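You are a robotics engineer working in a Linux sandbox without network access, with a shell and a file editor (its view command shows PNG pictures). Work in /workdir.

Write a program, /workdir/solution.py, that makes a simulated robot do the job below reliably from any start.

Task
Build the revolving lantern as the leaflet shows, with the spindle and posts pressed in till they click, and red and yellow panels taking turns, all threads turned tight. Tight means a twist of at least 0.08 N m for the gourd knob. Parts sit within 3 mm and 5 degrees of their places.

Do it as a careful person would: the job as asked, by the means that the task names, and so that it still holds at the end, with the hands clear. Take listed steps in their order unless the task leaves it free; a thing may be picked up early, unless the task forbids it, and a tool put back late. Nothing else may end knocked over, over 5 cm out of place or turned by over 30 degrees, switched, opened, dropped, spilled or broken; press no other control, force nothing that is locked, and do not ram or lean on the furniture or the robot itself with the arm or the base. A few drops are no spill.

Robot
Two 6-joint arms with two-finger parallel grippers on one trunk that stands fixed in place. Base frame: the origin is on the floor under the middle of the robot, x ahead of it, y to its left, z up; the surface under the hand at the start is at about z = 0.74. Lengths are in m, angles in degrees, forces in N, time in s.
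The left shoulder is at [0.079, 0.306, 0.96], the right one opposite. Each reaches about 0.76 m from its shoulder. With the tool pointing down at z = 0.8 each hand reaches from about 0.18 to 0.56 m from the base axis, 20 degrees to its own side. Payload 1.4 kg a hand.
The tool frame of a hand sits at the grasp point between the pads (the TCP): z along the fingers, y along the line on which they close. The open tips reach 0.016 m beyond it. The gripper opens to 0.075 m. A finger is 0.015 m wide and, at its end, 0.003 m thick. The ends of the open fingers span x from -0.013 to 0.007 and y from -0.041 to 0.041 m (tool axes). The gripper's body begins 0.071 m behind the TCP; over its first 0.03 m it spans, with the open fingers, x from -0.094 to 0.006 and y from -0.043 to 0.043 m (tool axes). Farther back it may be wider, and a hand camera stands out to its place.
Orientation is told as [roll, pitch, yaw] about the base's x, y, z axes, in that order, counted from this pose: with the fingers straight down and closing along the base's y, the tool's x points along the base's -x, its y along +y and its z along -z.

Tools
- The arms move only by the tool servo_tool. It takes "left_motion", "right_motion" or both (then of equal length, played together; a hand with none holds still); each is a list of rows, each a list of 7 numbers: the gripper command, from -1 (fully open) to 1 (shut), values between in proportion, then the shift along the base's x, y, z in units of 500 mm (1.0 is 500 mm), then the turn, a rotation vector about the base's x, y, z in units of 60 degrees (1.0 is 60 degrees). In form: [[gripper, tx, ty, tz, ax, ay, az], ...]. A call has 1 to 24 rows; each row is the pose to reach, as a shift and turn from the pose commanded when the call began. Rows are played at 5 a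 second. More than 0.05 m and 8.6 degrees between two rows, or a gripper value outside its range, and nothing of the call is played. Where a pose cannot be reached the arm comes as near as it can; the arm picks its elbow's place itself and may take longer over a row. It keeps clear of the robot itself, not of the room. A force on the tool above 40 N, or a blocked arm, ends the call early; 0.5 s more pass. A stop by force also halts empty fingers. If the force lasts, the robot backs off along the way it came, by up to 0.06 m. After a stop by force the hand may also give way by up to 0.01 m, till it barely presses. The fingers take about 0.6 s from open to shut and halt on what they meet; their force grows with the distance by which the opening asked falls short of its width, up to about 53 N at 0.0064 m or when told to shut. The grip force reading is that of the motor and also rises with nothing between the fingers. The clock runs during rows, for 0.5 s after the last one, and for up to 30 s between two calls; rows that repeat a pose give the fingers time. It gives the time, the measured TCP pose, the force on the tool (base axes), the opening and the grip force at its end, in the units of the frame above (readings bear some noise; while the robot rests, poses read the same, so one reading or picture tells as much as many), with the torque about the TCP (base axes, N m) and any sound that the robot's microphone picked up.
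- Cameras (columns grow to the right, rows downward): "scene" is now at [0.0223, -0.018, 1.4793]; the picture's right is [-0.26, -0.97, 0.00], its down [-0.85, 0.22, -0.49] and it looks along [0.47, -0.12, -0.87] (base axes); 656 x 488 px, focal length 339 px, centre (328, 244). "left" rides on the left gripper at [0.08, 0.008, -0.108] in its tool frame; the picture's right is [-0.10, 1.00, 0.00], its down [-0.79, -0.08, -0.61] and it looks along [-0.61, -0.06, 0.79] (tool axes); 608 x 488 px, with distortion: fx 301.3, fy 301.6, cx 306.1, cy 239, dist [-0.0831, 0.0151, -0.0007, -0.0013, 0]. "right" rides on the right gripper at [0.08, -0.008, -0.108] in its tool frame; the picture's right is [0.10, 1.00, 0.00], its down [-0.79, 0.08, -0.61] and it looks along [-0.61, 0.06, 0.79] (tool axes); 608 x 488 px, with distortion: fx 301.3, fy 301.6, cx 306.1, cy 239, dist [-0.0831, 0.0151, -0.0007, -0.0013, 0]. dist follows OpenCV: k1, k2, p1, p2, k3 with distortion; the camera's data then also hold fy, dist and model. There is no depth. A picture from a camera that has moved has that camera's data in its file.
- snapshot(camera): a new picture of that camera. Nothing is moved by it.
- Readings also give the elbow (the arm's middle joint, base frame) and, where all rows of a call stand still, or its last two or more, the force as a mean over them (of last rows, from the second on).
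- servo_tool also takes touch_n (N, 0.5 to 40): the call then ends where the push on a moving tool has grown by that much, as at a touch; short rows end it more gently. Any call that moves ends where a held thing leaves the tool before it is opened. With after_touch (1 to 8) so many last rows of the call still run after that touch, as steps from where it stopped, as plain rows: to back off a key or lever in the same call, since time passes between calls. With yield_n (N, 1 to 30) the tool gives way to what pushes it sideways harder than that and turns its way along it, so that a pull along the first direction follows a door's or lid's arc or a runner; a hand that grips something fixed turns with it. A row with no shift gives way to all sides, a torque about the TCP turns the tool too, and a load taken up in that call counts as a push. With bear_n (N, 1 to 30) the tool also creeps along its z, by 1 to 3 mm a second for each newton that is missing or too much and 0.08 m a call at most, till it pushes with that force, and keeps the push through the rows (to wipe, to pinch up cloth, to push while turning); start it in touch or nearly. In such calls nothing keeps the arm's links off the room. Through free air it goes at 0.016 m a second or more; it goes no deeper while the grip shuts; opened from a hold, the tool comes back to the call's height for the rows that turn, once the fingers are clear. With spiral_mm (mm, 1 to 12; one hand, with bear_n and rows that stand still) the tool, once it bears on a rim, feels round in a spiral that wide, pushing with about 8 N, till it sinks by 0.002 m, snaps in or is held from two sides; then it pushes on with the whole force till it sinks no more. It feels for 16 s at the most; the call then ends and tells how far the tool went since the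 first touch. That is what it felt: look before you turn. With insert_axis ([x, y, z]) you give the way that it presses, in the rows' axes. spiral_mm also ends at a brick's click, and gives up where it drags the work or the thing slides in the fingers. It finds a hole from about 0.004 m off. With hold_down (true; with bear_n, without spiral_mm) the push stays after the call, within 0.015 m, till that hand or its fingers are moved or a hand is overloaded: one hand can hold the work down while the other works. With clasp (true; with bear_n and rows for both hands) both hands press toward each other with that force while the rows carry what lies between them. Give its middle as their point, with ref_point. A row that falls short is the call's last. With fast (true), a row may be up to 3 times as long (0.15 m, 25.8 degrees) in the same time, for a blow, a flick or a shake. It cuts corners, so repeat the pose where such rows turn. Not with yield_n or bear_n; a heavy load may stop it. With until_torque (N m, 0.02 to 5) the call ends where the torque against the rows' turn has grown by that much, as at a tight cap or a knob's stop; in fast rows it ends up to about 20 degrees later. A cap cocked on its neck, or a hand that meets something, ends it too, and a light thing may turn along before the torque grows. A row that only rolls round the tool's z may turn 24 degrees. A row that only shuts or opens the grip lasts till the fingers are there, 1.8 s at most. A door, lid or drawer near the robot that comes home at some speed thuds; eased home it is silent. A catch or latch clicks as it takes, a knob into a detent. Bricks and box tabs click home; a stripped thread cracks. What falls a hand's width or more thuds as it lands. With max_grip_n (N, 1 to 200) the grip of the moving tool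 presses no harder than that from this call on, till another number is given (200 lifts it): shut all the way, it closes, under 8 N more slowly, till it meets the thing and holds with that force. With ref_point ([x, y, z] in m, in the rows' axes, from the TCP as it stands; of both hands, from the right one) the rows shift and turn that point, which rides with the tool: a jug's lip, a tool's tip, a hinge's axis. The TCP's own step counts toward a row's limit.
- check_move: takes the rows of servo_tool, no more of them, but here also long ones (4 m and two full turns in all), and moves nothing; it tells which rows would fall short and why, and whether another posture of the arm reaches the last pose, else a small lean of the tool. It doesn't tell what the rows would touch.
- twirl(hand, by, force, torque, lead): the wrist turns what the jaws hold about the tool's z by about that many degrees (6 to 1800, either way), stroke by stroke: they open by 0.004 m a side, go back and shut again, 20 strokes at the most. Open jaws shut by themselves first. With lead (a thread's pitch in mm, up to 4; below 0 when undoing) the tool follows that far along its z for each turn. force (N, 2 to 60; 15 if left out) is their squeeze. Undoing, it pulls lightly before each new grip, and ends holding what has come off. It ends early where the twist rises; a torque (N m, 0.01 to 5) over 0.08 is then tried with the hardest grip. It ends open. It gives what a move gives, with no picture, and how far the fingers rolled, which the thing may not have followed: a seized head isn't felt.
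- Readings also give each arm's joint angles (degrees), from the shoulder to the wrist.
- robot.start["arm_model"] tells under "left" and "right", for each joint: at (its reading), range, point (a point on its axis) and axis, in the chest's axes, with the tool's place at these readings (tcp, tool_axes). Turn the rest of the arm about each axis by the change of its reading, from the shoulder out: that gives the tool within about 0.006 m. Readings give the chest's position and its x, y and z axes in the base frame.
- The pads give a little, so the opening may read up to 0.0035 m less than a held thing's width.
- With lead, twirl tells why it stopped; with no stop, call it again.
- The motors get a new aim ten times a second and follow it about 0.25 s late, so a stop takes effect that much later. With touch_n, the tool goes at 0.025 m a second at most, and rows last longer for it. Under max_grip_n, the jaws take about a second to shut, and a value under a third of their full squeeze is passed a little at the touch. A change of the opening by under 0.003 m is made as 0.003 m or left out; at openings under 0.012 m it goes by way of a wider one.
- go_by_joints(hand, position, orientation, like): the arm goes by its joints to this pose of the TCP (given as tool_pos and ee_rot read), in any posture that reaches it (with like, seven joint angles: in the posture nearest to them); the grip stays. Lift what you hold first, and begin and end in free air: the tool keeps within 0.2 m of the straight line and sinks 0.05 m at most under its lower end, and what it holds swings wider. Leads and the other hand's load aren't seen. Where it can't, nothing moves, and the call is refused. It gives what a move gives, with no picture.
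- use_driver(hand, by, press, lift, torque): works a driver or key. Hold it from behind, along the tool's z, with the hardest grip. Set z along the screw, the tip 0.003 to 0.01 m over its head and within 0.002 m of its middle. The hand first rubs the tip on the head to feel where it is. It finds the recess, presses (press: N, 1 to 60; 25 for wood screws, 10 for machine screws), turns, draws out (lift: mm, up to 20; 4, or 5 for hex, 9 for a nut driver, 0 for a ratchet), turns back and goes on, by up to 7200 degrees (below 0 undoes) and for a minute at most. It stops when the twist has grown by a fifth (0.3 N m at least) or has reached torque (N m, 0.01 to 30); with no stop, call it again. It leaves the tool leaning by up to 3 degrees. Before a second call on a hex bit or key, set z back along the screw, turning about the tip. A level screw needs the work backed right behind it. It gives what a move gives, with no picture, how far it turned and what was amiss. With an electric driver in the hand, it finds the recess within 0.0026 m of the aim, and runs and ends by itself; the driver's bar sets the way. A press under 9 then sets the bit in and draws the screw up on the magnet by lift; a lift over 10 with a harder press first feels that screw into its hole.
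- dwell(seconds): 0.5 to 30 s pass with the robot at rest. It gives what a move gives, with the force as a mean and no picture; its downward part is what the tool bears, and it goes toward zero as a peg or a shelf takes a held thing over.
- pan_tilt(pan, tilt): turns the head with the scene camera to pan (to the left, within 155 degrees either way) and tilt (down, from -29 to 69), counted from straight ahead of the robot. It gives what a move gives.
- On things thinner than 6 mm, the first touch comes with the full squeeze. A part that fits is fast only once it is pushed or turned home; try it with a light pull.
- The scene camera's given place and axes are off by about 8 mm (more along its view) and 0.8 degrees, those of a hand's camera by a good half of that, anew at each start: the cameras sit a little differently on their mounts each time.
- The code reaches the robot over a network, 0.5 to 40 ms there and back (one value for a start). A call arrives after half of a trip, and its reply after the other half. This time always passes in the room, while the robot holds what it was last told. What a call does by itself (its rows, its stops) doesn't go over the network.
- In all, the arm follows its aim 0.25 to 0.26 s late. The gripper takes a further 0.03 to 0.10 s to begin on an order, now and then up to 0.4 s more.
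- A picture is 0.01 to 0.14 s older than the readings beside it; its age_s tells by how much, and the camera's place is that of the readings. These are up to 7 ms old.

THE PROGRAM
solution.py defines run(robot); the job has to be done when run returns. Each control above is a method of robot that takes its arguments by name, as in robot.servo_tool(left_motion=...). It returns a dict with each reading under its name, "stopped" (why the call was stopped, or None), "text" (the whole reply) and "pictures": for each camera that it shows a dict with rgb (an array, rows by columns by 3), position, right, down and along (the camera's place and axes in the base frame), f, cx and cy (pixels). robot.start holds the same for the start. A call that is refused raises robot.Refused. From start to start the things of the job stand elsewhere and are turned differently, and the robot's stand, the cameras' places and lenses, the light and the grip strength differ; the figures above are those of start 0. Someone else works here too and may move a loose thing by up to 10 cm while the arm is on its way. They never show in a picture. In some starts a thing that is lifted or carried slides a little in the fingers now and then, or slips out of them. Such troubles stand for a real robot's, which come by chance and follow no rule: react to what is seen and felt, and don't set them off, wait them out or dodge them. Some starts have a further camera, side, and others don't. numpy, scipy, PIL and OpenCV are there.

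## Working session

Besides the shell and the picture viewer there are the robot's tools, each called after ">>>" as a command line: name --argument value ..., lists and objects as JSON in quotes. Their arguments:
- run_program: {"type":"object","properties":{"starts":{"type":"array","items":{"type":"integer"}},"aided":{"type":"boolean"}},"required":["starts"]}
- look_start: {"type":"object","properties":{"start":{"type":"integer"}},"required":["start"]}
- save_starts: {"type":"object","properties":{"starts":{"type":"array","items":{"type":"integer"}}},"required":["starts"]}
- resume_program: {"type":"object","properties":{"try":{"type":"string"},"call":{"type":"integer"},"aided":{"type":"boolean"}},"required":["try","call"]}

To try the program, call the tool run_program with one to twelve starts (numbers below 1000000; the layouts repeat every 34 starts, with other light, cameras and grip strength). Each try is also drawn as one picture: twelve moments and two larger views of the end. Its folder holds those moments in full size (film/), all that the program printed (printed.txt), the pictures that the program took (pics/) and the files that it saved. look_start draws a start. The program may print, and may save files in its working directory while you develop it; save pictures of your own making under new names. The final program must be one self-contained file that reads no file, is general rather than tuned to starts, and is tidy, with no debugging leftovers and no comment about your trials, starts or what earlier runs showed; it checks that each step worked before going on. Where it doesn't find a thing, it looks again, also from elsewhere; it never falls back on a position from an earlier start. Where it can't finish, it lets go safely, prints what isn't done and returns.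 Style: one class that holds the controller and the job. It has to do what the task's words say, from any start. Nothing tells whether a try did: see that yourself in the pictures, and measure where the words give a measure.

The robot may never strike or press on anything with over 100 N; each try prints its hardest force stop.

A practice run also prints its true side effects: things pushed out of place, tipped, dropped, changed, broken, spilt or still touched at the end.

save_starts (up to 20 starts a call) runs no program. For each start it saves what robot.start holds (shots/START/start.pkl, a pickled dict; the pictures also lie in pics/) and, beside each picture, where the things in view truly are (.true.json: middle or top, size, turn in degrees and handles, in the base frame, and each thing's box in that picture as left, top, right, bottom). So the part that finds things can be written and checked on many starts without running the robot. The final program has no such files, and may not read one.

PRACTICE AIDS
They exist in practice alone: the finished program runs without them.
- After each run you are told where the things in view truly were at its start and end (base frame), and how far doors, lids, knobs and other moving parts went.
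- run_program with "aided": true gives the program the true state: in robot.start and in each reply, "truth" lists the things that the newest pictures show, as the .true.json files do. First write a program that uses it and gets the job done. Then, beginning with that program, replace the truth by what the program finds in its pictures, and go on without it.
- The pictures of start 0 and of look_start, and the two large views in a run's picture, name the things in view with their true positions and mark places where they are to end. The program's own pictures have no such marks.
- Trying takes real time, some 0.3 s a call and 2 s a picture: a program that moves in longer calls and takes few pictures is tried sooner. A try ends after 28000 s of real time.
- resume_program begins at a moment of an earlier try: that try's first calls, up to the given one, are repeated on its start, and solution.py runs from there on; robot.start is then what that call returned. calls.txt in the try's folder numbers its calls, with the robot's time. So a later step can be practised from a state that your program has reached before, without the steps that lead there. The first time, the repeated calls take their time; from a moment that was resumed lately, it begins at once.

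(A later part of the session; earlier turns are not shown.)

```bash
cd /workdir && cat src/a_head.py && cat t27.py && cat dry.py && cat alldry.sh
```

```text
"""Builds the revolving lantern: spindle, candle ring, rotor, posts, panels, crown and knob.

The arms' readings are only roughly true, so every grasp and every fit is steered by the
cameras: solid models of the parts and of the fingers are fitted to the edges in the pictures.
"""
from itertools import accumulate, permutations
from types import SimpleNamespace as Record

import cv2
import numpy as np
from scipy.linalg import block_diag
from scipy.ndimage import maximum_filter
from scipy.sparse.csgraph import dijkstra
from scipy.spatial.transform import Rotation

TABLE = 0.74
MM = 1e-3
DEG = np.pi / 180
UP = np.array([0.0, 0.0, 1.0])
SIDE = {"left": 1, "right": -1}


# ---------------------------------------------------------------- poses

def shift(x=0.0, y=0.0, z=0.0):
    """The pose of a shift. Like most helpers here, it also takes arrays of values."""
    offsets = np.stack(np.broadcast_arrays(x, y, z), -1)
    pose = np.tile(np.eye(4), offsets.shape[:-1] + (1, 1))
    pose[..., :3, 3] = offsets
    return pose


def turn(x=0.0, y=0.0, z=0.0):
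    """The pose of a rotation vector, given in degrees."""
    vectors = np.stack(np.broadcast_arrays(x, y, z), -1) * DEG
    pose = np.tile(np.eye(4), vectors.shape[:-1] + (1, 1))
    matrices = Rotation.from_rotvec(vectors.reshape(-1, 3)).as_matrix()
    pose[..., :3, :3] = matrices.reshape(vectors.shape + (3,))
    return pose


def inverse(pose):
    return np.linalg.inv(pose)


def carry(pose, points):
    """Points that are given in a pose's own axes, in the axes of its parent."""
    moved = np.asarray(points) @ np.swapaxes(pose[..., :3, :3], -1, -2)
    return moved + (pose[:3, 3] if pose.ndim == 2 else pose[..., None, :3, 3])


def from_twist(twist):
    return shift(*twist.T[:3]) @ turn(*(twist.T[3:] / DEG))


def to_twist(pose):
    return np.r_[pose[:3, 3], Rotation.from_matrix(pose[:3, :3]).as_rotvec()]


def step_between(start, end):
    """The shift (m) and the turn (degrees) from one pose to another, in the base's axes."""
    rotation = Rotation.from_matrix(end[:3, :3] @ start[:3, :3].T)
    return np.array([end[:3, 3] - start[:3, 3], rotation.as_rotvec() / DEG])


def stepped(pose, step):
    return shift(*(pose[:3, 3] + step[0])) @ turn(*step[1]) @ shift(*-pose[:3, 3]) @ pose


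def blend(start, end, shares):
    """Poses on the straight way between two poses."""
    offset, rotation = step_between(start, end)
    poses = turn(*np.multiply.outer(rotation, shares)) @ start
    poses[..., :3, 3] = start[:3, 3] + np.multiply.outer(shares, offset)
    return poses


def heading(pose):
    """Where the pose's x axis points, in degrees about the vertical."""
    return np.arctan2(pose[..., 1, 0], pose[..., 0, 0]) / DEG


def lean(pose):
    """The angle between the pose's z axis and the vertical, in degrees."""
    return np.arccos(np.clip(pose[..., 2, 2], -1, 1)) / DEG


def wrap(angle, period=360):
    return (angle + period / 2) % period - period / 2


def spread(place, angle):
    """Six standard deviations from millimetres and degrees (one or three values each)."""
    return np.r_[np.broadcast_to(place, 3) * MM, np.broadcast_to(angle, 3) * DEG]


def doubt_of(place, angle):
    return np.diag(spread(place, angle) ** 2)


def grid(*values):
    """Every combination of these values, as one flat array for each."""
    return [axis.ravel() for axis in np.meshgrid(*map(np.atleast_1d, values), indexing="ij")]


FINGERS_DOWN = turn(y=180)


def tool_pose(point, yaw=0.0, pitch=0.0):
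    """A hand at a point; a negative pitch points its fingers ahead along the yaw."""
    return shift(*point) @ turn(z=yaw) @ turn(y=pitch) @ FINGERS_DOWN
from dry import *
def upto(S,name):
    b=make(S)
    for aim,*step in b.steps():
        if name in step[1:]: return b,step
        assert b.attempt(*step)
def why(b,arm,pose,ways,height,thing):
    hulls=b.hulls(thing);T=pose@ways.poses
    J=np.array([joints_for(arm,raised(T,r)) for r in(0,height/3,height)])
    m=joint_margin(J).min(0)
    for k in np.flatnonzero(m>-5):
        rooms={t.name:min(clearance(arm,j[k][None],hulls_of([t]),ways.opening)[0] for j in J) for t in b.things() if t is not thing}
        n=min(rooms,key=rooms.get);w=np.minimum(J[:,k]-JOINT_LOW,JOINT_HIGH-J[:,k]).min(0)
        print('  ',arm.name,k,tw(T[k]@FINGERS_DOWN)[:3].round(),'yaw %.0f'%heading(T[k]@FINGERS_DOWN),'margin %.0f (j%d)'%(m[k],w.argmin()),'room %.1f'%(rooms[n]*1000),n)
if __name__=='__main__':
  for S in(26,30):
    b=make(S);b.survey();b.place_base()
    for k in range(6): t=b.kit['post %d'%(k+1)];t.parent=b.base;t.pose=turn(z=60*k)@FITTINGS['post'].seats[0]
    t=b.kit['panel 1'];print(S,'pick')
    for a in b.arms.values(): why(b,a,placed(t),GRASPS['panel'],.04,t)
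    print('place')
    for a in b.arms.values(): why(b,a,placed(b.base)@turn(z=30)@FITTINGS['panel'].seats[0],GRASPS['panel'],.152,t)
"""Offline dry run with ideal arms and eyes."""
from vdev import *
import vdev,traceback
LAY=pickle.load(open('/workdir/layouts.pkl','rb'))
class Refused(Exception): pass
class Fake:
    Refused=Refused
    def __init__(s,st): s.start=st;s.t=0;s.n=0;s.pose={h:read_pose(st,h) for h in SIDE};s.cmd=dict(s.pose);s.w={h:.075 for h in SIDE};s.turned=0;s.b=None;s.minroom=1
    def reply(s,**k):
        r=dict(stopped=None,t=s.t,**k)
        for h in SIDE:
            r[h+'_tool_pos']=s.pose[h][:3,3];r[h+'_ee_rot']=Rotation.from_matrix((s.pose[h]@FINGERS_DOWN)[:3,:3]).as_euler('xyz',degrees=True)
            r[h+'_gripper_width']=s.w[h];r[h+'_moment']=[0,0,.4 if s.turned>2100 else .05]
        return r
    def check_move(s,**k):
        h='left' if 'left_motion' in k else 'right';rows=np.array(k[h+'_motion'])
        q=solve(h,np.array([stepped(s.cmd[h],np.array([r[1:4]*.5,r[4:]*60])) for r in rows]))
        return dict(text='fall short' if joint_margin(q).min()<0 or trunk_room(h,q,.02).min()<-.003 else 'ok')
    def servo_tool(s,**k):
        h='left' if 'left_motion' in k else 'right';rows=np.array(k[h+'_motion']);s.n+=1;s.t+=.2*len(rows)+.6;b=s.b;arm=b.arms[h];ex={}
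        P=[s.cmd[h]]+[stepped(s.cmd[h],np.array([r[1:4]*.5,r[4:]*60])) for r in rows];f=3 if k.get('fast') else 1
        for p,q in zip(P,P[1:]):
            d=np.linalg.norm(step_between(p,q),axis=1)
            assert d[0]<=.05*f and d[1]<=8.6*f,d
        q=solve(h,np.array(P[1:]));err=apart(links(h,q)[-1],np.array(P[1:])).max()
        if err>.003 or joint_margin(q).min()<0: b.log('  unreachable',h,'%.3f %.1f'%(err,joint_margin(q).min()),[f.name for f in traceback.extract_stack()][-6:-1])
        was=s.pose[h];s.cmd[h]=s.pose[h]=P[-1];o=(1-rows[-1,0])*.0375;stop=None
        if o<1e-6: o=(arm.plan.ways.width if arm.load else b.taking)-.001
        if abs(o-s.w[h])>.003 and len(rows)==1: s.t+=.5
        s.w[h]=o
        if arm.load is not None:
            tr=lambda p:true_pose(arm,solve(h,p));T=tr(P[-1]);L=T@arm.grip.pose@arm.load.pose
            low=carry(L,arm.load.skin)[:,2].min()-TABLE
            if low<0: s.pose[h]=raised(P[-1],-low)
            for seat in arm.plan.seats:
                H=holding_at(arm,seat);d=(T-H)[:3,3]
                if seat.parent is not None and d[2]<0 and apart(tr(P[0]),H)<.15 and (np.hypot(*d[:2])<.005 or apart(tr(was),H)<.001):
                    s.pose[h]=reading_for(arm,H)
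                    if d[2]<-.008: ex['heard']='snap'
        if 'until_torque' in k:
            s.turned+=abs(sum(step_between(p,q)[1][2] for p,q in zip(P,P[1:])))
            if s.turned>2100: stop='torque'
        r=s.reply(**ex);r['stopped']=stop;return r
class Dry(LanternBuilder):
    taking=.028;verbose=False
    def log(s,*a): s.lines.append(' '.join(map(str,a)))
    def hand_view(s,arm): return None
    def scene_view(s): return 'scene'
    def sort_panels(s,view):
        for k,c in enumerate('rryyry'): s.kit['panel %d'%(k+1)].solids[1].colour='red' if c=='r' else 'yellow';s.redness['panel %d'%(k+1)]=(c=='r')*100-k
    def look(s,arm,*a,**k):
        s.robot.t+=.5
        for t in s.kit.values(): t.seen=.8
        if s.kit['knob'].parent is s.kit['crown'] and s.robot.turned>2100: s.kit['knob'].pose=shift(z=KNOB_HOME)
        return 'view'
    def confirm(s,arm,thing,watched=False): s.look(arm)
    def find(s,view,thing,near=None):
        if not thing.known: thing.pose=s.lay[thing.name][0].copy();thing.known=True;thing.doubt=on_table(thing)
        return True
    def survey(s):
        for arm in s.arms.values(): s.park(arm)
        for n in s.lay: s.find(None,s.kit[n])
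        s.sort_panels(None)
        for arm in s.arms.values():
            if s.inspect(s.base.pose[None,:3,3],arm=arm) is None: s.log('no view',arm.name)
    def take(s,thing,plan):
        s.taking=plan.ways.width;s.log('take',thing.name,plan.arm.name,'%.1f'%plan.cost,'t%.0f'%s.robot.t);s.costs.append((thing.name,plan.arm.name[0],plan.cost));super().take(thing,plan)
    def watch(s,arm,poses,target):
        r=super().watch(arm,poses,target)
        if not r and apart(arm.tool.pose,poses[-2])<.03: s.log('  no watcher for',arm.load.name)
        return r
    def attempt(s,step,*a,**k):
        def w(*a):
            try: step(*a)
            except RuntimeError as e: s.log('  TROUBLE',a,e,[f.name for f in traceback.extract_tb(e.__traceback__)][2:]);raise
        return super().attempt(w,*a,**{**k,'tries':min(k.get('tries',2),2)})
def make(S,lay=None):
    st=pickle.load(open('/workdir/shots/%d/start.pkl'%S,'rb'));r=Fake(st);b=Dry(r);r.b=b;b.lay=lay or LAY[S%34];b.lines=[];b.costs=[]
    if os.environ.get('F'):
        for k,a in enumerate(b.arms.values()): a.faults=np.random.default_rng([S,k,int(os.environ['F'])]).normal(size=72)*.8;set_reading(a,a.read)
    return b
if __name__=='__main__':
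    import io,contextlib
    for S in eval(sys.argv[1]):
        b=make(S);t0=time.time();o=io.StringIO()
        with contextlib.redirect_stdout(o): b.build()
        print(S,o.getvalue().split('\n')[-2][:70],'sim %.0f cpu %.0f calls %d'%(b.robot.t,time.time()-t0,b.robot.n),'base',tw(b.base.pose)[[0,1,5]].round(),
              ' '.join('%s%s:%s%.0f'%(n[:2],n[-1] if ' ' in n else '',h,c) for n,h,c in b.costs if c>4 or n in('base','knob','ring')),flush=True)
        for l in dict.fromkeys(b.lines):
            if l.startswith(('  ','no')) or len(sys.argv)>2: print('   ',l[:190])
export OMP_NUM_THREADS=1
python3 dry.py "range(0,17)" > d0.txt 2>&1 & python3 dry.py "range(17,34)" > d1.txt 2>&1; wait; cat d0.txt d1.txt | sed 's/The lantern is built/OK/; s/the job has stopped before//' | cut -c1-170
```

```bash
cd /workdir && cat src/e_arm.py && cat src/d_parts.py
```

```text
# ---------------------------------------------------------------- the arms

JOINT_LOW = np.array([-148, -88, 25, -88, 2, -118.0])
JOINT_HIGH = np.array([173, 118, 175, 88, 178, 118.0])
JOINT_STIFFNESS = np.array([80, 80, 80, 10, 10, 10.0])
FULL_OPENING = 0.075
TOOL_NOISE = doubt_of(0.6, 0.1)
IN_GRIP = doubt_of([2.0, 0.3, 2.0], [0.4, 2.0, 0.4])
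ROUND_IN_GRIP = doubt_of([2.0, 0.3, 2.0], 0.3)
SLID_IN_GRIP = doubt_of([6.0, 0.5, 6.0], [1.0, 7.0, 1.0])

# Sections of a finger, from its root to its end: z, then its span in x and in y outside the gap.
FINGER = np.array([[-62, -60, 7.3, 5.2, 22.1], [-52, -74.3, 7.3, 5.2, 22.1],
                   [-9.3, -24.2, 4.7, -0.2, 7.3], [15.5, -6.8, 5.1, 0, 2.9]])

# Balls (x, y, z, radius) that fill the gripper's body, its motor and its camera.
HAND_BALLS = np.array(
    [(x, y, -85, 16) for x in (-80, -62, -44, -26, -8) for y in (-31, -10, 10, 31)]
    + [(-44, 0, -118, 34), (-44, 0, -152, 34), (12, 0, -132, 16), (36, 0, -132, 16),
       (60, 0, -132, 16), (90, 0, -122, 31)]) * MM
HAND_HULL = hull(60, 55, -190, -35, 0, shift(-44 * MM))


def links(hand, joints):
    """The frames of the arm's foot, of its links and of its tool, as the readings have them."""
    side, angles = SIDE[hand], joints.T
    return list(accumulate([
        shift(0.06 + 0 * angles[0], 0.3 * side, 0.92),
        turn(z=-side * angles[0]) @ shift(0.02, 0, 0.04),
        turn(y=angles[1]) @ shift(0, 0, 0.264),
        turn(y=angles[2] - 90) @ shift(0.245, 0, 0.06),
        turn(y=angles[3] - 90) @ shift(0, 0, -0.074),
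        turn(x=side * (angles[4] - 90)),
        turn(z=side * angles[5]) @ shift(-0.044, 0, -0.1663) @ FINGERS_DOWN], np.matmul))


def solve(hand, poses):
    """The joint angles for tool poses; a pose that is too far leaves the elbow straight."""
    side, upper, fore = SIDE[hand], 0.264, np.hypot(0.245, 0.06)
    wrist = poses @ FINGERS_DOWN @ shift(0.044, 0, 0.1663)
    x, y, z = (wrist[..., :3, 3] - (0.06, 0.3 * side, 0.96)).T
    swing = np.arctan2(y, x)
    axes = turn(z=-swing / DEG) @ wrist
    tilt = np.arctan2(axes[..., 0, 2], axes[..., 2, 2])
    out, up = np.hypot(x, y) - 0.02 + 0.074 * np.sin(tilt), z + 0.074 * np.cos(tilt)
    bend = np.arccos(np.clip((out ** 2 + up ** 2 - upper ** 2 - fore ** 2) / (2 * upper * fore), -1, 1))
    shoulder = np.arctan2(out, up) - np.arctan2(fore * np.sin(bend), upper + fore * np.cos(bend))
    elbow = bend + np.arctan2(0.06, 0.245)
    return np.stack([-side * swing, shoulder, elbow, tilt - shoulder - elbow + np.pi,
                     np.pi / 2 - side * np.arcsin(np.clip(axes[..., 1, 2], -1, 1)),
                     side * np.arctan2(axes[..., 1, 0], axes[..., 1, 1])], -1) / DEG


def joint_margin(joints):
    return np.minimum(joints - JOINT_LOW, JOINT_HIGH - joints).min(-1)


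def outreach(joints):
    """How far (m) the wrist stands out ahead of the shoulder."""
    frames = links("left", joints)
    return (inverse(frames[1]) @ frames[4])[..., 0, 3]


def pushing(hand, joints, force):
    """The joint angles to command so that the soft arm, held back at these, presses down with a force."""
    heights = np.stack([links(hand, joints + nudge)[-1][..., 2, 3] for nudge in 0.01 * np.eye(7, 6)], -1)
    levers = (heights[..., :6] - heights[..., 6:]) / (0.01 * DEG)
    return joints - force * levers / JOINT_STIFFNESS / DEG


def error_rows(hand, joints):
    """How the tool's true pose leaves its reading with each unknown fault of the arm.

    The faults, each scaled to a standard deviation of one, are offsets of the joints, errors
    that vary round the joints, and small misplacements of the foot, the links and the tool.
    """
    frames = links(hand, joints)
    relative = inverse(frames[-1]) @ np.array(frames)
    axes = relative[..., :3, :3]
    twists = np.zeros(axes.shape[:-2] + (6, 6))
    twists[..., :3, :3] = twists[..., 3:, 3:] = axes
    twists[..., :3, 3:] = np.cross(relative[..., :3, 3:], axes, axis=-2)
    turns = np.stack([twists[k, ..., axis] for k, axis in enumerate((5, 4, 4, 4, 3, 5))], -1) * DEG
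    angles = joints[..., None, :] * DEG
    return np.concatenate(
        [turns * size for size in ((1, 1, 1, 2.7, 2.5, 3), 0.35 * np.sin(angles), 0.35 * np.cos(angles),
                                   0.12 * np.sin(2 * angles), 0.12 * np.cos(2 * angles))]
        + [twists[0] * spread(10, 0.8), twists[6] * spread(0.8, 0.15)]
        + [twist * spread(0.7, 0.12) for twist in twists[1:6]], -1)


def read_pose(reply, hand):
    pose = shift(*reply[hand + "_tool_pos"])
    pose[:3, :3] = Rotation.from_euler("xyz", reply[hand + "_ee_rot"], degrees=True).as_matrix()
    return pose @ FINGERS_DOWN


def finger_solids(opening):
    solids = [solid("finger", rectangle(-94, 8, -46, 46), -110, -60, traced=False)]
    gap = opening / 2 / MM
    for side in (1, -1):
        outlines = [rectangle(x0, x1, *sorted([side * (gap + y0), side * (gap + y1)]))
                    for _, x0, x1, y0, y1 in FINGER]
        solids += [solid("finger", outlines[k], FINGER[k, 0], FINGER[k + 1, 0], outlines[k + 1],
                         traced=k > 0) for k in range(3)]
    return solids


def hand_balls(opening):
    """Balls (x, y, z, radius) that fill the hand, in the tool's axes."""
    balls = [(-80, opening / 2 / MM + 19, -58, 12)]
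    for z in (14, 8, 1, -7, -16, -27, -40, -54):
        x0, x1, y0, y1 = (np.interp(z, FINGER[:, 0], column) for column in FINGER.T[1:])
        radius = (y1 - y0) / 2
        balls += [(x, side * (opening / 2 / MM + y0 + radius), z, radius) for side in (1, -1)
                  for x in np.linspace(x0 + radius, x1 - radius, 3 if z > -5 else 5)]
    return np.r_[np.array(balls) * MM, HAND_BALLS]


def make_arm(hand, start):
    """What is known of an arm: its readings, its true pose, its faults and its camera."""
    read = read_pose(start, hand)
    tool = frame(read.copy())
    mount = inverse(read) @ camera_pose(start["pictures"][hand])
    return Record(name=hand, tool=tool, mount=mount, grip=frame(np.eye(4), tool, doubt=IN_GRIP),
                  eye=frame(mount.copy(), tool, doubt=doubt_of([3, 3, 6], 0.45)),
                  read=read, command=read, sag=np.zeros((2, 3)), joints=solve(hand, read),
                  width=FULL_OPENING, opening=FULL_OPENING, load=None, plan=None,
                  faults=np.zeros(72), fault_doubt=np.eye(72),
                  remainder=np.zeros(6), looked_at=np.zeros(6))


def misreading(arm, joints):
    """The twist from the tool's reading to its true pose; near the last look it is known best."""
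    nearness = np.exp(-(((joints - arm.looked_at) / 30) ** 2).sum(-1, keepdims=True))
    return error_rows(arm.name, joints) @ arm.faults + nearness * arm.remainder


def true_pose(arm, joints):
    return links(arm.name, joints)[-1] @ from_twist(misreading(arm, joints))


def reading_for(arm, poses):
    """What the tool reads when it truly stands at these poses."""
    reads = poses
    for _ in range(2):
        reads = poses @ inverse(from_twist(misreading(arm, solve(arm.name, reads))))
    return reads


def joints_for(arm, poses):
    return solve(arm.name, reading_for(arm, poses))


def set_reading(arm, read):
    arm.read, arm.joints = read, solve(arm.name, read)
    rows = error_rows(arm.name, arm.joints)
    arm.tool.pose = true_pose(arm, arm.joints)
    arm.tool.doubt = rows @ arm.fault_doubt @ rows.T + TOOL_NOISE


def play_of(arm):
    """The further doubt of the tool's pose if the joints have fallen through their backlash."""
    rows = error_rows(arm.name, arm.joints)[:, :6]
    return 0.4 * rows @ rows.T


def learn_faults(arm, covariance):
    """Updates the arm's faults from the tool's pose as a fit has left it, with its covariance."""
    rows, twist = error_rows(arm.name, arm.joints), to_twist(inverse(arm.read) @ arm.tool.pose)
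    gain = arm.fault_doubt @ rows.T @ inverse(arm.tool.doubt)
    arm.faults = arm.faults + gain @ (twist - rows @ arm.faults)
    arm.fault_doubt = arm.fault_doubt - 0.9 * gain @ (arm.tool.doubt - covariance) @ gain.T
    arm.remainder, arm.looked_at = twist - rows @ arm.faults, arm.joints


# ---------------------------------------------------------------- keeping clear

def hulls_of(things):
    """The things' hulls as they stand now, each with its bounding box in the base frame."""
    hulls = []
    for thing in things:
        for part in thing.hulls:
            pose = placed(thing) @ part.pose
            extent = abs(pose[:3, :3]) @ (part.half + (part.radius, part.radius, 0))
            hulls.append(Record(pose=pose, half=part.half, radius=part.radius,
                                low=pose[:3, 3] - extent, high=pose[:3, 3] + extent))
    return hulls


def arm_balls(arm, joints, opening, load=None):
    """Balls that fill forearm, wrist and hand at these joint angles, and the skin of the load."""
    frames = links(arm.name, joints)
    balls = hand_balls(opening)
    if load is not None:
        skin = carry(arm.grip.pose @ load.pose, load.skin)
        balls = np.r_[balls, np.c_[skin, np.zeros(len(skin))]]
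    centres = [carry(frames[3], [[-0.18, 0, 0], [-0.12, 0, 0], [-0.06, 0, 0], [0, 0, 0]]),
               carry(frames[4], [[0, 0, 0], [0.05, 0, 0]]),
               carry(true_pose(arm, joints), balls[:, :3])]
    return np.concatenate(centres, -2), np.r_[np.full(6, 0.05), balls[:, 3]]


def arm_hulls(arm, joints):
    """Coarse hulls round an arm, for the other one to keep clear of."""
    frames = links(arm.name, joints)
    spots = [(frames[2], (0, 0, -0.13), 80), (frames[2], (0, 0, 0), 85), (frames[3], (-0.16, 0, 0), 80),
             (frames[3], (-0.08, 0, 0), 80), (frames[3], (0, 0, 0), 90), (frames[4], (0.025, 0, 0), 105),
             (frames[6], (-0.04, 0, -0.1), 95), (frames[6], (-0.02, 0, -0.03), 75),
             (frames[6], (0.08, 0, -0.125), 65)]
    return hulls_of(Record(parent=None, pose=shift(*carry(pose, point)), hulls=[hull(0, 0, -size, size, size)])
                    for pose, point, size in spots)


def gaps_to(hulls, centres, radii, far=0.04):
    """The distance of each ball from the nearest hull, up to far."""
    points, sizes = centres.reshape(-1, 3), np.broadcast_to(radii, centres.shape[:-1]).ravel()
    low, high = (points.T - sizes - far).copy(), (points.T + sizes + far).copy()
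    gaps = np.full(len(points), far)
    for part in hulls:
        near = np.flatnonzero(((low < part.high[:, None]) & (high > part.low[:, None])).all(0))
        if len(near):
            x, y, z = (abs((points[near] - part.pose[:3, 3]) @ part.pose[:3, :3]) - part.half).T
            flat = np.hypot(x.clip(0), y.clip(0)) + np.maximum(x, y).clip(max=0) - part.radius
            distance = np.hypot(flat.clip(0), z.clip(0)) + np.maximum(flat, z).clip(max=0)
            gaps[near] = np.minimum(gaps[near], distance - sizes[near])
    return gaps.reshape(centres.shape[:-1])


def trunk_room(hand, joints, opening):
    """How far the hand stays from the trunk going by the readings, as the robot's own guard does."""
    balls, trunk = hand_balls(opening), Record(parent=None, pose=np.eye(4), hulls=KINDS["trunk"][1][:1])
    centres = carry(links(hand, joints)[-1], balls[:, :3])
    return gaps_to(hulls_of([trunk]), centres, balls[:, 3].clip(max=0.018)).min(-1)


def clearance(arm, joints, hulls, opening, load=None):
    """How far the arm and its load stay from the hulls and the table at these joint angles."""
    centres, radii = arm_balls(arm, joints, opening, load)
    gaps = np.minimum(gaps_to(hulls, centres, radii), centres[..., 2] - radii - TABLE)
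    return np.minimum(gaps.min(-1), trunk_room(arm.name, joints, opening))


def joint_distance(start, end):
    """Roughly how far (m) the farthest part of the hand goes between two sets of joint angles."""
    return np.linalg.norm((end - start) * DEG * (0.45, 0.4, 0.4, 0.3, 0.25, 0.15), axis=-1)


def find_route(arm, goal, hulls, opening):
    """Joint angles by which the arm gets to the goal with room to spare, or None."""
    ends = np.array([arm.joints, goal])
    at_ends = clearance(arm, ends, hulls, opening, arm.load).clip(max=0.008) - 0.002

    def spare_room(joints):
        away = (joint_distance(ends, joints[:, None]) - 0.04).clip(0)
        needed = (at_ends + 0.2 * away).min(1).clip(max=0.022)
        return clearance(arm, joints, hulls, opening, arm.load) - needed

    def is_free(start, end):
        return spare_room(np.linspace(start, end, int(joint_distance(start, end) / 0.014) + 2)).min() > 0

    if is_free(*ends):
        return ends
    generator = np.random.default_rng(0)
    lifts = shift(z=np.array([0.02, 0.04, 0.07, 0.11, 0.16, 0.21]))
    extra = np.concatenate([solve(arm.name, lifts @ links(arm.name, end)[-1]) for end in ends])
    for size in (0.5, 1.0, 1.6):
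        shares = generator.uniform(-0.2, 1.2, (50, 1)).clip(0, 1)
        scatter = generator.normal((0, -16, -12, 6, 0, 0), (14, 14, 14, 18, 8, 25), (50, 6))
        extra = np.r_[extra, ends[0] + shares * (goal - ends[0]) + size * scatter]
        extra = extra[(joint_margin(extra) > 3) & (outreach(extra) > 0.09) & (spare_room(extra) > 0)]
        nodes = np.r_[ends, extra]
        crowding = 3 - clearance(arm, nodes, hulls, opening, arm.load) / 0.016
        costs = joint_distance(nodes, nodes[:, None]) * np.maximum(crowding, crowding[:, None]) + 0.02
        costs[0, 1] = costs[1, 0] = np.inf
        checked = set()
        for _ in range(300):
            total, following = dijkstra(costs, indices=1, return_predecessors=True)
            if not np.isfinite(total[0]):
                break
            route = [0]
            while route[-1] != 1:
                route.append(following[route[-1]])
            for leg in zip(route, route[1:]):
                if leg not in checked and not is_free(*nodes[list(leg)]):
                    costs[leg] = costs[leg[::-1]] = np.inf
                    break
                checked.add(leg)
            else:
                return nodes[route]
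    return None


def as_rows(arm, commands):
    """The servo's argument that takes the arm through these commanded poses, with its jaws as set."""
    steps = [step_between(arm.command, pose) for pose in commands]
    rows = [[1 - 2 * arm.opening / FULL_OPENING, *(offset / 0.5), *(rotation / 60)] for offset, rotation in steps]
    return {arm.name + "_motion": np.array(rows).tolist()}


def in_steps(poses, pace=1.0):
    """Thins out a dense row of poses to steps that the servo takes, easing into the last one."""
    lengths = np.linalg.norm(np.diff(poses[:, :3, 3], axis=0), axis=1)
    angles = Rotation.from_matrix(poses[1:, :3, :3] @ np.swapaxes(poses[:-1, :3, :3], 1, 2)).magnitude()
    effort = np.r_[0, np.cumsum(np.maximum(lengths / 0.046, angles / DEG / 8) + 1e-9)] / pace
    marks = np.interp(np.linspace(0, effort[-1], int(effort[-1]) + 2)[1:], effort, np.arange(len(poses)))
    before = np.minimum(marks.astype(int), len(poses) - 2)
    return [blend(poses[k], poses[k + 1], mark - k) for k, mark in zip(before, marks)]


# ---------------------------------------------------------------- the parts, in mm

CORNERS = np.arange(0, 360, 60)
SOCKET_RADIUS = 90 * MM
APOTHEM = 77.9
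CANDLE_RADIUS = 20.5


def base_solids():
    solids = [solid("maroon", polygon(115, 6), 1, 17.7)]
    for angle in CORNERS:
        solids.append(solid("gold", polygon(13.8, 6, 30), 17.7, 31.7,
                            place=turn(z=angle) @ shift(SOCKET_RADIUS)))
        solids.append(solid("maroon", rectangle(APOTHEM - 5.6, APOTHEM + 5.7, -35, 35), 17.7, 30.6,
                            place=turn(z=angle + 30)))
    return solids + lathe("gold", [(17.7, 10.9), (31.5, 10.9), (33, 9.4)])


def spindle_solids():
    return (lathe("wood", [(0, 4.5), (2, 5.9), (90, 5.9), (93, 2.9)], 12)
            + lathe("steel", [(93, 2.15), (122, 2.15), (125, 0.6)], 8))


def ring_solids():
    solids = lathe("steel", [(0, 28), (14, 28)], 32)
    for angle in (0, 120, 240):
        solids += lathe("red", [(14, 5), (31.3, 5)], 10, turn(z=angle) @ shift(CANDLE_RADIUS * MM))
    return solids


def rotor_solids():
    return lathe("drum", [(0, 52), (49.3, 52)], 48) + lathe("wood", [(49.3, 8.2), (77, 8.2)], 14)


def post_solids():
    solids = lathe("wood", [(0, 5), (2, 6.6), (12.4, 6.6), (141.2, 6)], 6)
    for angle in (0, 60, 120):
        fin = rectangle(-9.7, 9.7, -1.4, 1.4)
        solids.append(solid("wood", fin, 12.4, 138.2, place=turn(z=angle)))
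        solids.append(solid("wood", fin, 138.2, 141.2, fin * (1, 0.15), turn(z=angle)))
    return solids + lathe("wood", [(141.2, 3.8), (149, 3.8), (156, 1)], 10)


def panel_solids():
    return [solid("wood", rectangle(-39, 39, 0, 124), -1.5, 1.5, place=turn(x=90)),
            solid("yellow", rectangle(-31.2, 31.2, 7.8, 116.2), -1.55, 1.55, place=turn(x=90))]


def crown_solids():
    solids = lathe("maroon", [(0, 14.6), (31.5, 14.6), (33, 13.1)]) + lathe("steel", [(33, 3), (43, 3)], 8)
    for angle in CORNERS:
        solids += lathe("gold", [(0, 11.6), (9.2, 11.6)], 16, turn(z=angle) @ shift(SOCKET_RADIUS))
        solids.append(solid("maroon", rectangle(APOTHEM - 5.9, APOTHEM + 5.9, -36, 36), 0, 8.8,
                            place=turn(z=angle + 30)))
        solids.append(solid("maroon", rectangle(10, 82, -3.8, 3.8), 0, 8, place=turn(z=angle)))
    return solids


def knob_solids():
    return lathe("gold", [(0, 11.2), (5, 14), (20.3, 13.8), (25.2, 5.7), (31.8, 9), (38.3, 6.4),
                          (43.6, 0.8)])


def leaflet_solids():
    return [solid("paper", rectangle(0, 3, -211.6, 211.6), 0, 303, place=turn(y=30))]


def hull(half_x, half_y, z0, z1, radius=0.0, place=np.eye(4)):
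    """A box with rounded upright edges that the arms keep clear of."""
    return Record(pose=place @ shift(z=(z0 + z1) / 2 * MM), radius=radius * MM,
                  half=np.array([half_x, half_y, (z1 - z0) / 2]) * MM)


KINDS = {
    "base": (base_solids, [hull(0, 0, 0, 17.7, 112), hull(0, 0, 0, 33, 11)]
             + [hull(8, 52, 0, 31.7, 4, turn(z=angle + 30) @ shift(APOTHEM * MM)) for angle in CORNERS]),
    "spindle": (spindle_solids, [hull(0, 0, 0, 93, 6), hull(0, 0, 93, 125, 2.2)]),
    "ring": (ring_solids, [hull(0, 0, 0, 14, 28), hull(0, 0, 14, 34, 25.5)]),
    "rotor": (rotor_solids, [hull(0, 0, 0, 50, 52), hull(0, 0, 50, 77, 8.2)]),
    "post": (post_solids, [hull(0, 0, 0, 141, 10), hull(0, 0, 141, 156, 4)]),
    "panel": (panel_solids, [hull(39, 1.5, 0, 124)]),
    "crown": (crown_solids, [hull(0, 0, 0, 9, 102), hull(0, 0, 0, 43, 14.6)]
              + [hull(11, 3, 0, 28, 0, turn(z=angle) @ shift(0.11)) for angle in CORNERS]),
    "knob": (knob_solids, [hull(0, 0, 0, 22, 14), hull(0, 0, 22, 43.6, 9)]),
    "post rack": (lambda: [solid("rack", rectangle(-18.2, 18.2, -140, 140), 0, 19.1)],
                  [hull(18.2, 140, 0, 19.1), hull(9, 158, 0, 6)]),
    "panel rack": (lambda: [solid("rack", rectangle(-30, 30, -125, 125), 0, 27)],
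                   [hull(30, 125, 0, 27), hull(9, 143, 0, 6)]),
    "trunk": (lambda: [solid("finger", rectangle(40, 162, -435, 435), 800, 862, traced=False)],
              [hull(160, 435, 795, 865), hull(0, 0, 865, 1500, 45)]
              + [hull(0, 0, 865, 1070, 68, shift(0.06, 0.3 * side)) for side in (1, -1)]),
    "leaflet": (leaflet_solids, [hull(5, 214, 0, 306, 0, turn(y=30))]),
}

IN_RACK = {"spindle": doubt_of([0.4, 0.4, 0.05], [1.0, 1.0, 0.1]),
           "post": doubt_of([0.4, 0.4, 0.05], [0.6, 0.6, 3.0]),
           "panel": doubt_of([0.7, 0.7, 0.05], [1.8, 0.05, 1.0])}


def on_table(thing, place=2.5, angle=1.5):
    """The doubt of a thing that rests on the table, from mm and degrees; a small one's turn is less sure."""
    axes = block_diag(thing.pose[:3, :3], thing.pose[:3, :3])
    angle *= max(1, 0.12 / np.linalg.norm(thing.skin, axis=1).max())
    return axes.T @ doubt_of([place, place, 0.05], [0.02, 0.02, angle]) @ axes


def make_thing(kind, pose=np.eye(4), parent=None, doubt=None):
    """A frame with the solids that cameras see and the hulls that arms avoid."""
    build, hulls = KINDS[kind]
    thing = frame(pose.copy(), parent, build(), doubt)
    thing.kind, thing.hulls = kind, hulls
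    ends = np.concatenate([part.corners[part.edges] for part in thing.solids])
    points = np.linspace(ends[:, 0], ends[:, 1], 14).reshape(-1, 3)
    thing.skin = points[np.unique(np.round(points / 0.012), axis=0, return_index=True)[1]]
    return thing


def make_kit():
    """All things of the job, with the spindle, posts and panels in their racks."""
    kit = {kind: make_thing(kind) for kind in
           ("base", "crown", "rotor", "post rack", "panel rack", "leaflet", "ring", "knob", "trunk")}
    kit["spindle"] = make_thing("spindle", shift(0, -0.12, 0.004), kit["post rack"], IN_RACK["spindle"])
    for k in range(6):
        kit[f"post {k + 1}"] = make_thing("post", shift(0, 0.04 * k - 0.08, 0.006),
                                          kit["post rack"], IN_RACK["post"])
        kit[f"panel {k + 1}"] = make_thing("panel", shift(0, 0.105 - 0.042 * k, 0.008),
                                           kit["panel rack"], IN_RACK["panel"])
    for name, thing in kit.items():
        thing.name, thing.known, thing.haunts = name, name == "trunk", []
    return kit


def is_known(thing):
    """Whether a thing's place is known; one in a hand always is."""
    return getattr(lineage(thing)[-1], "known", True)
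```

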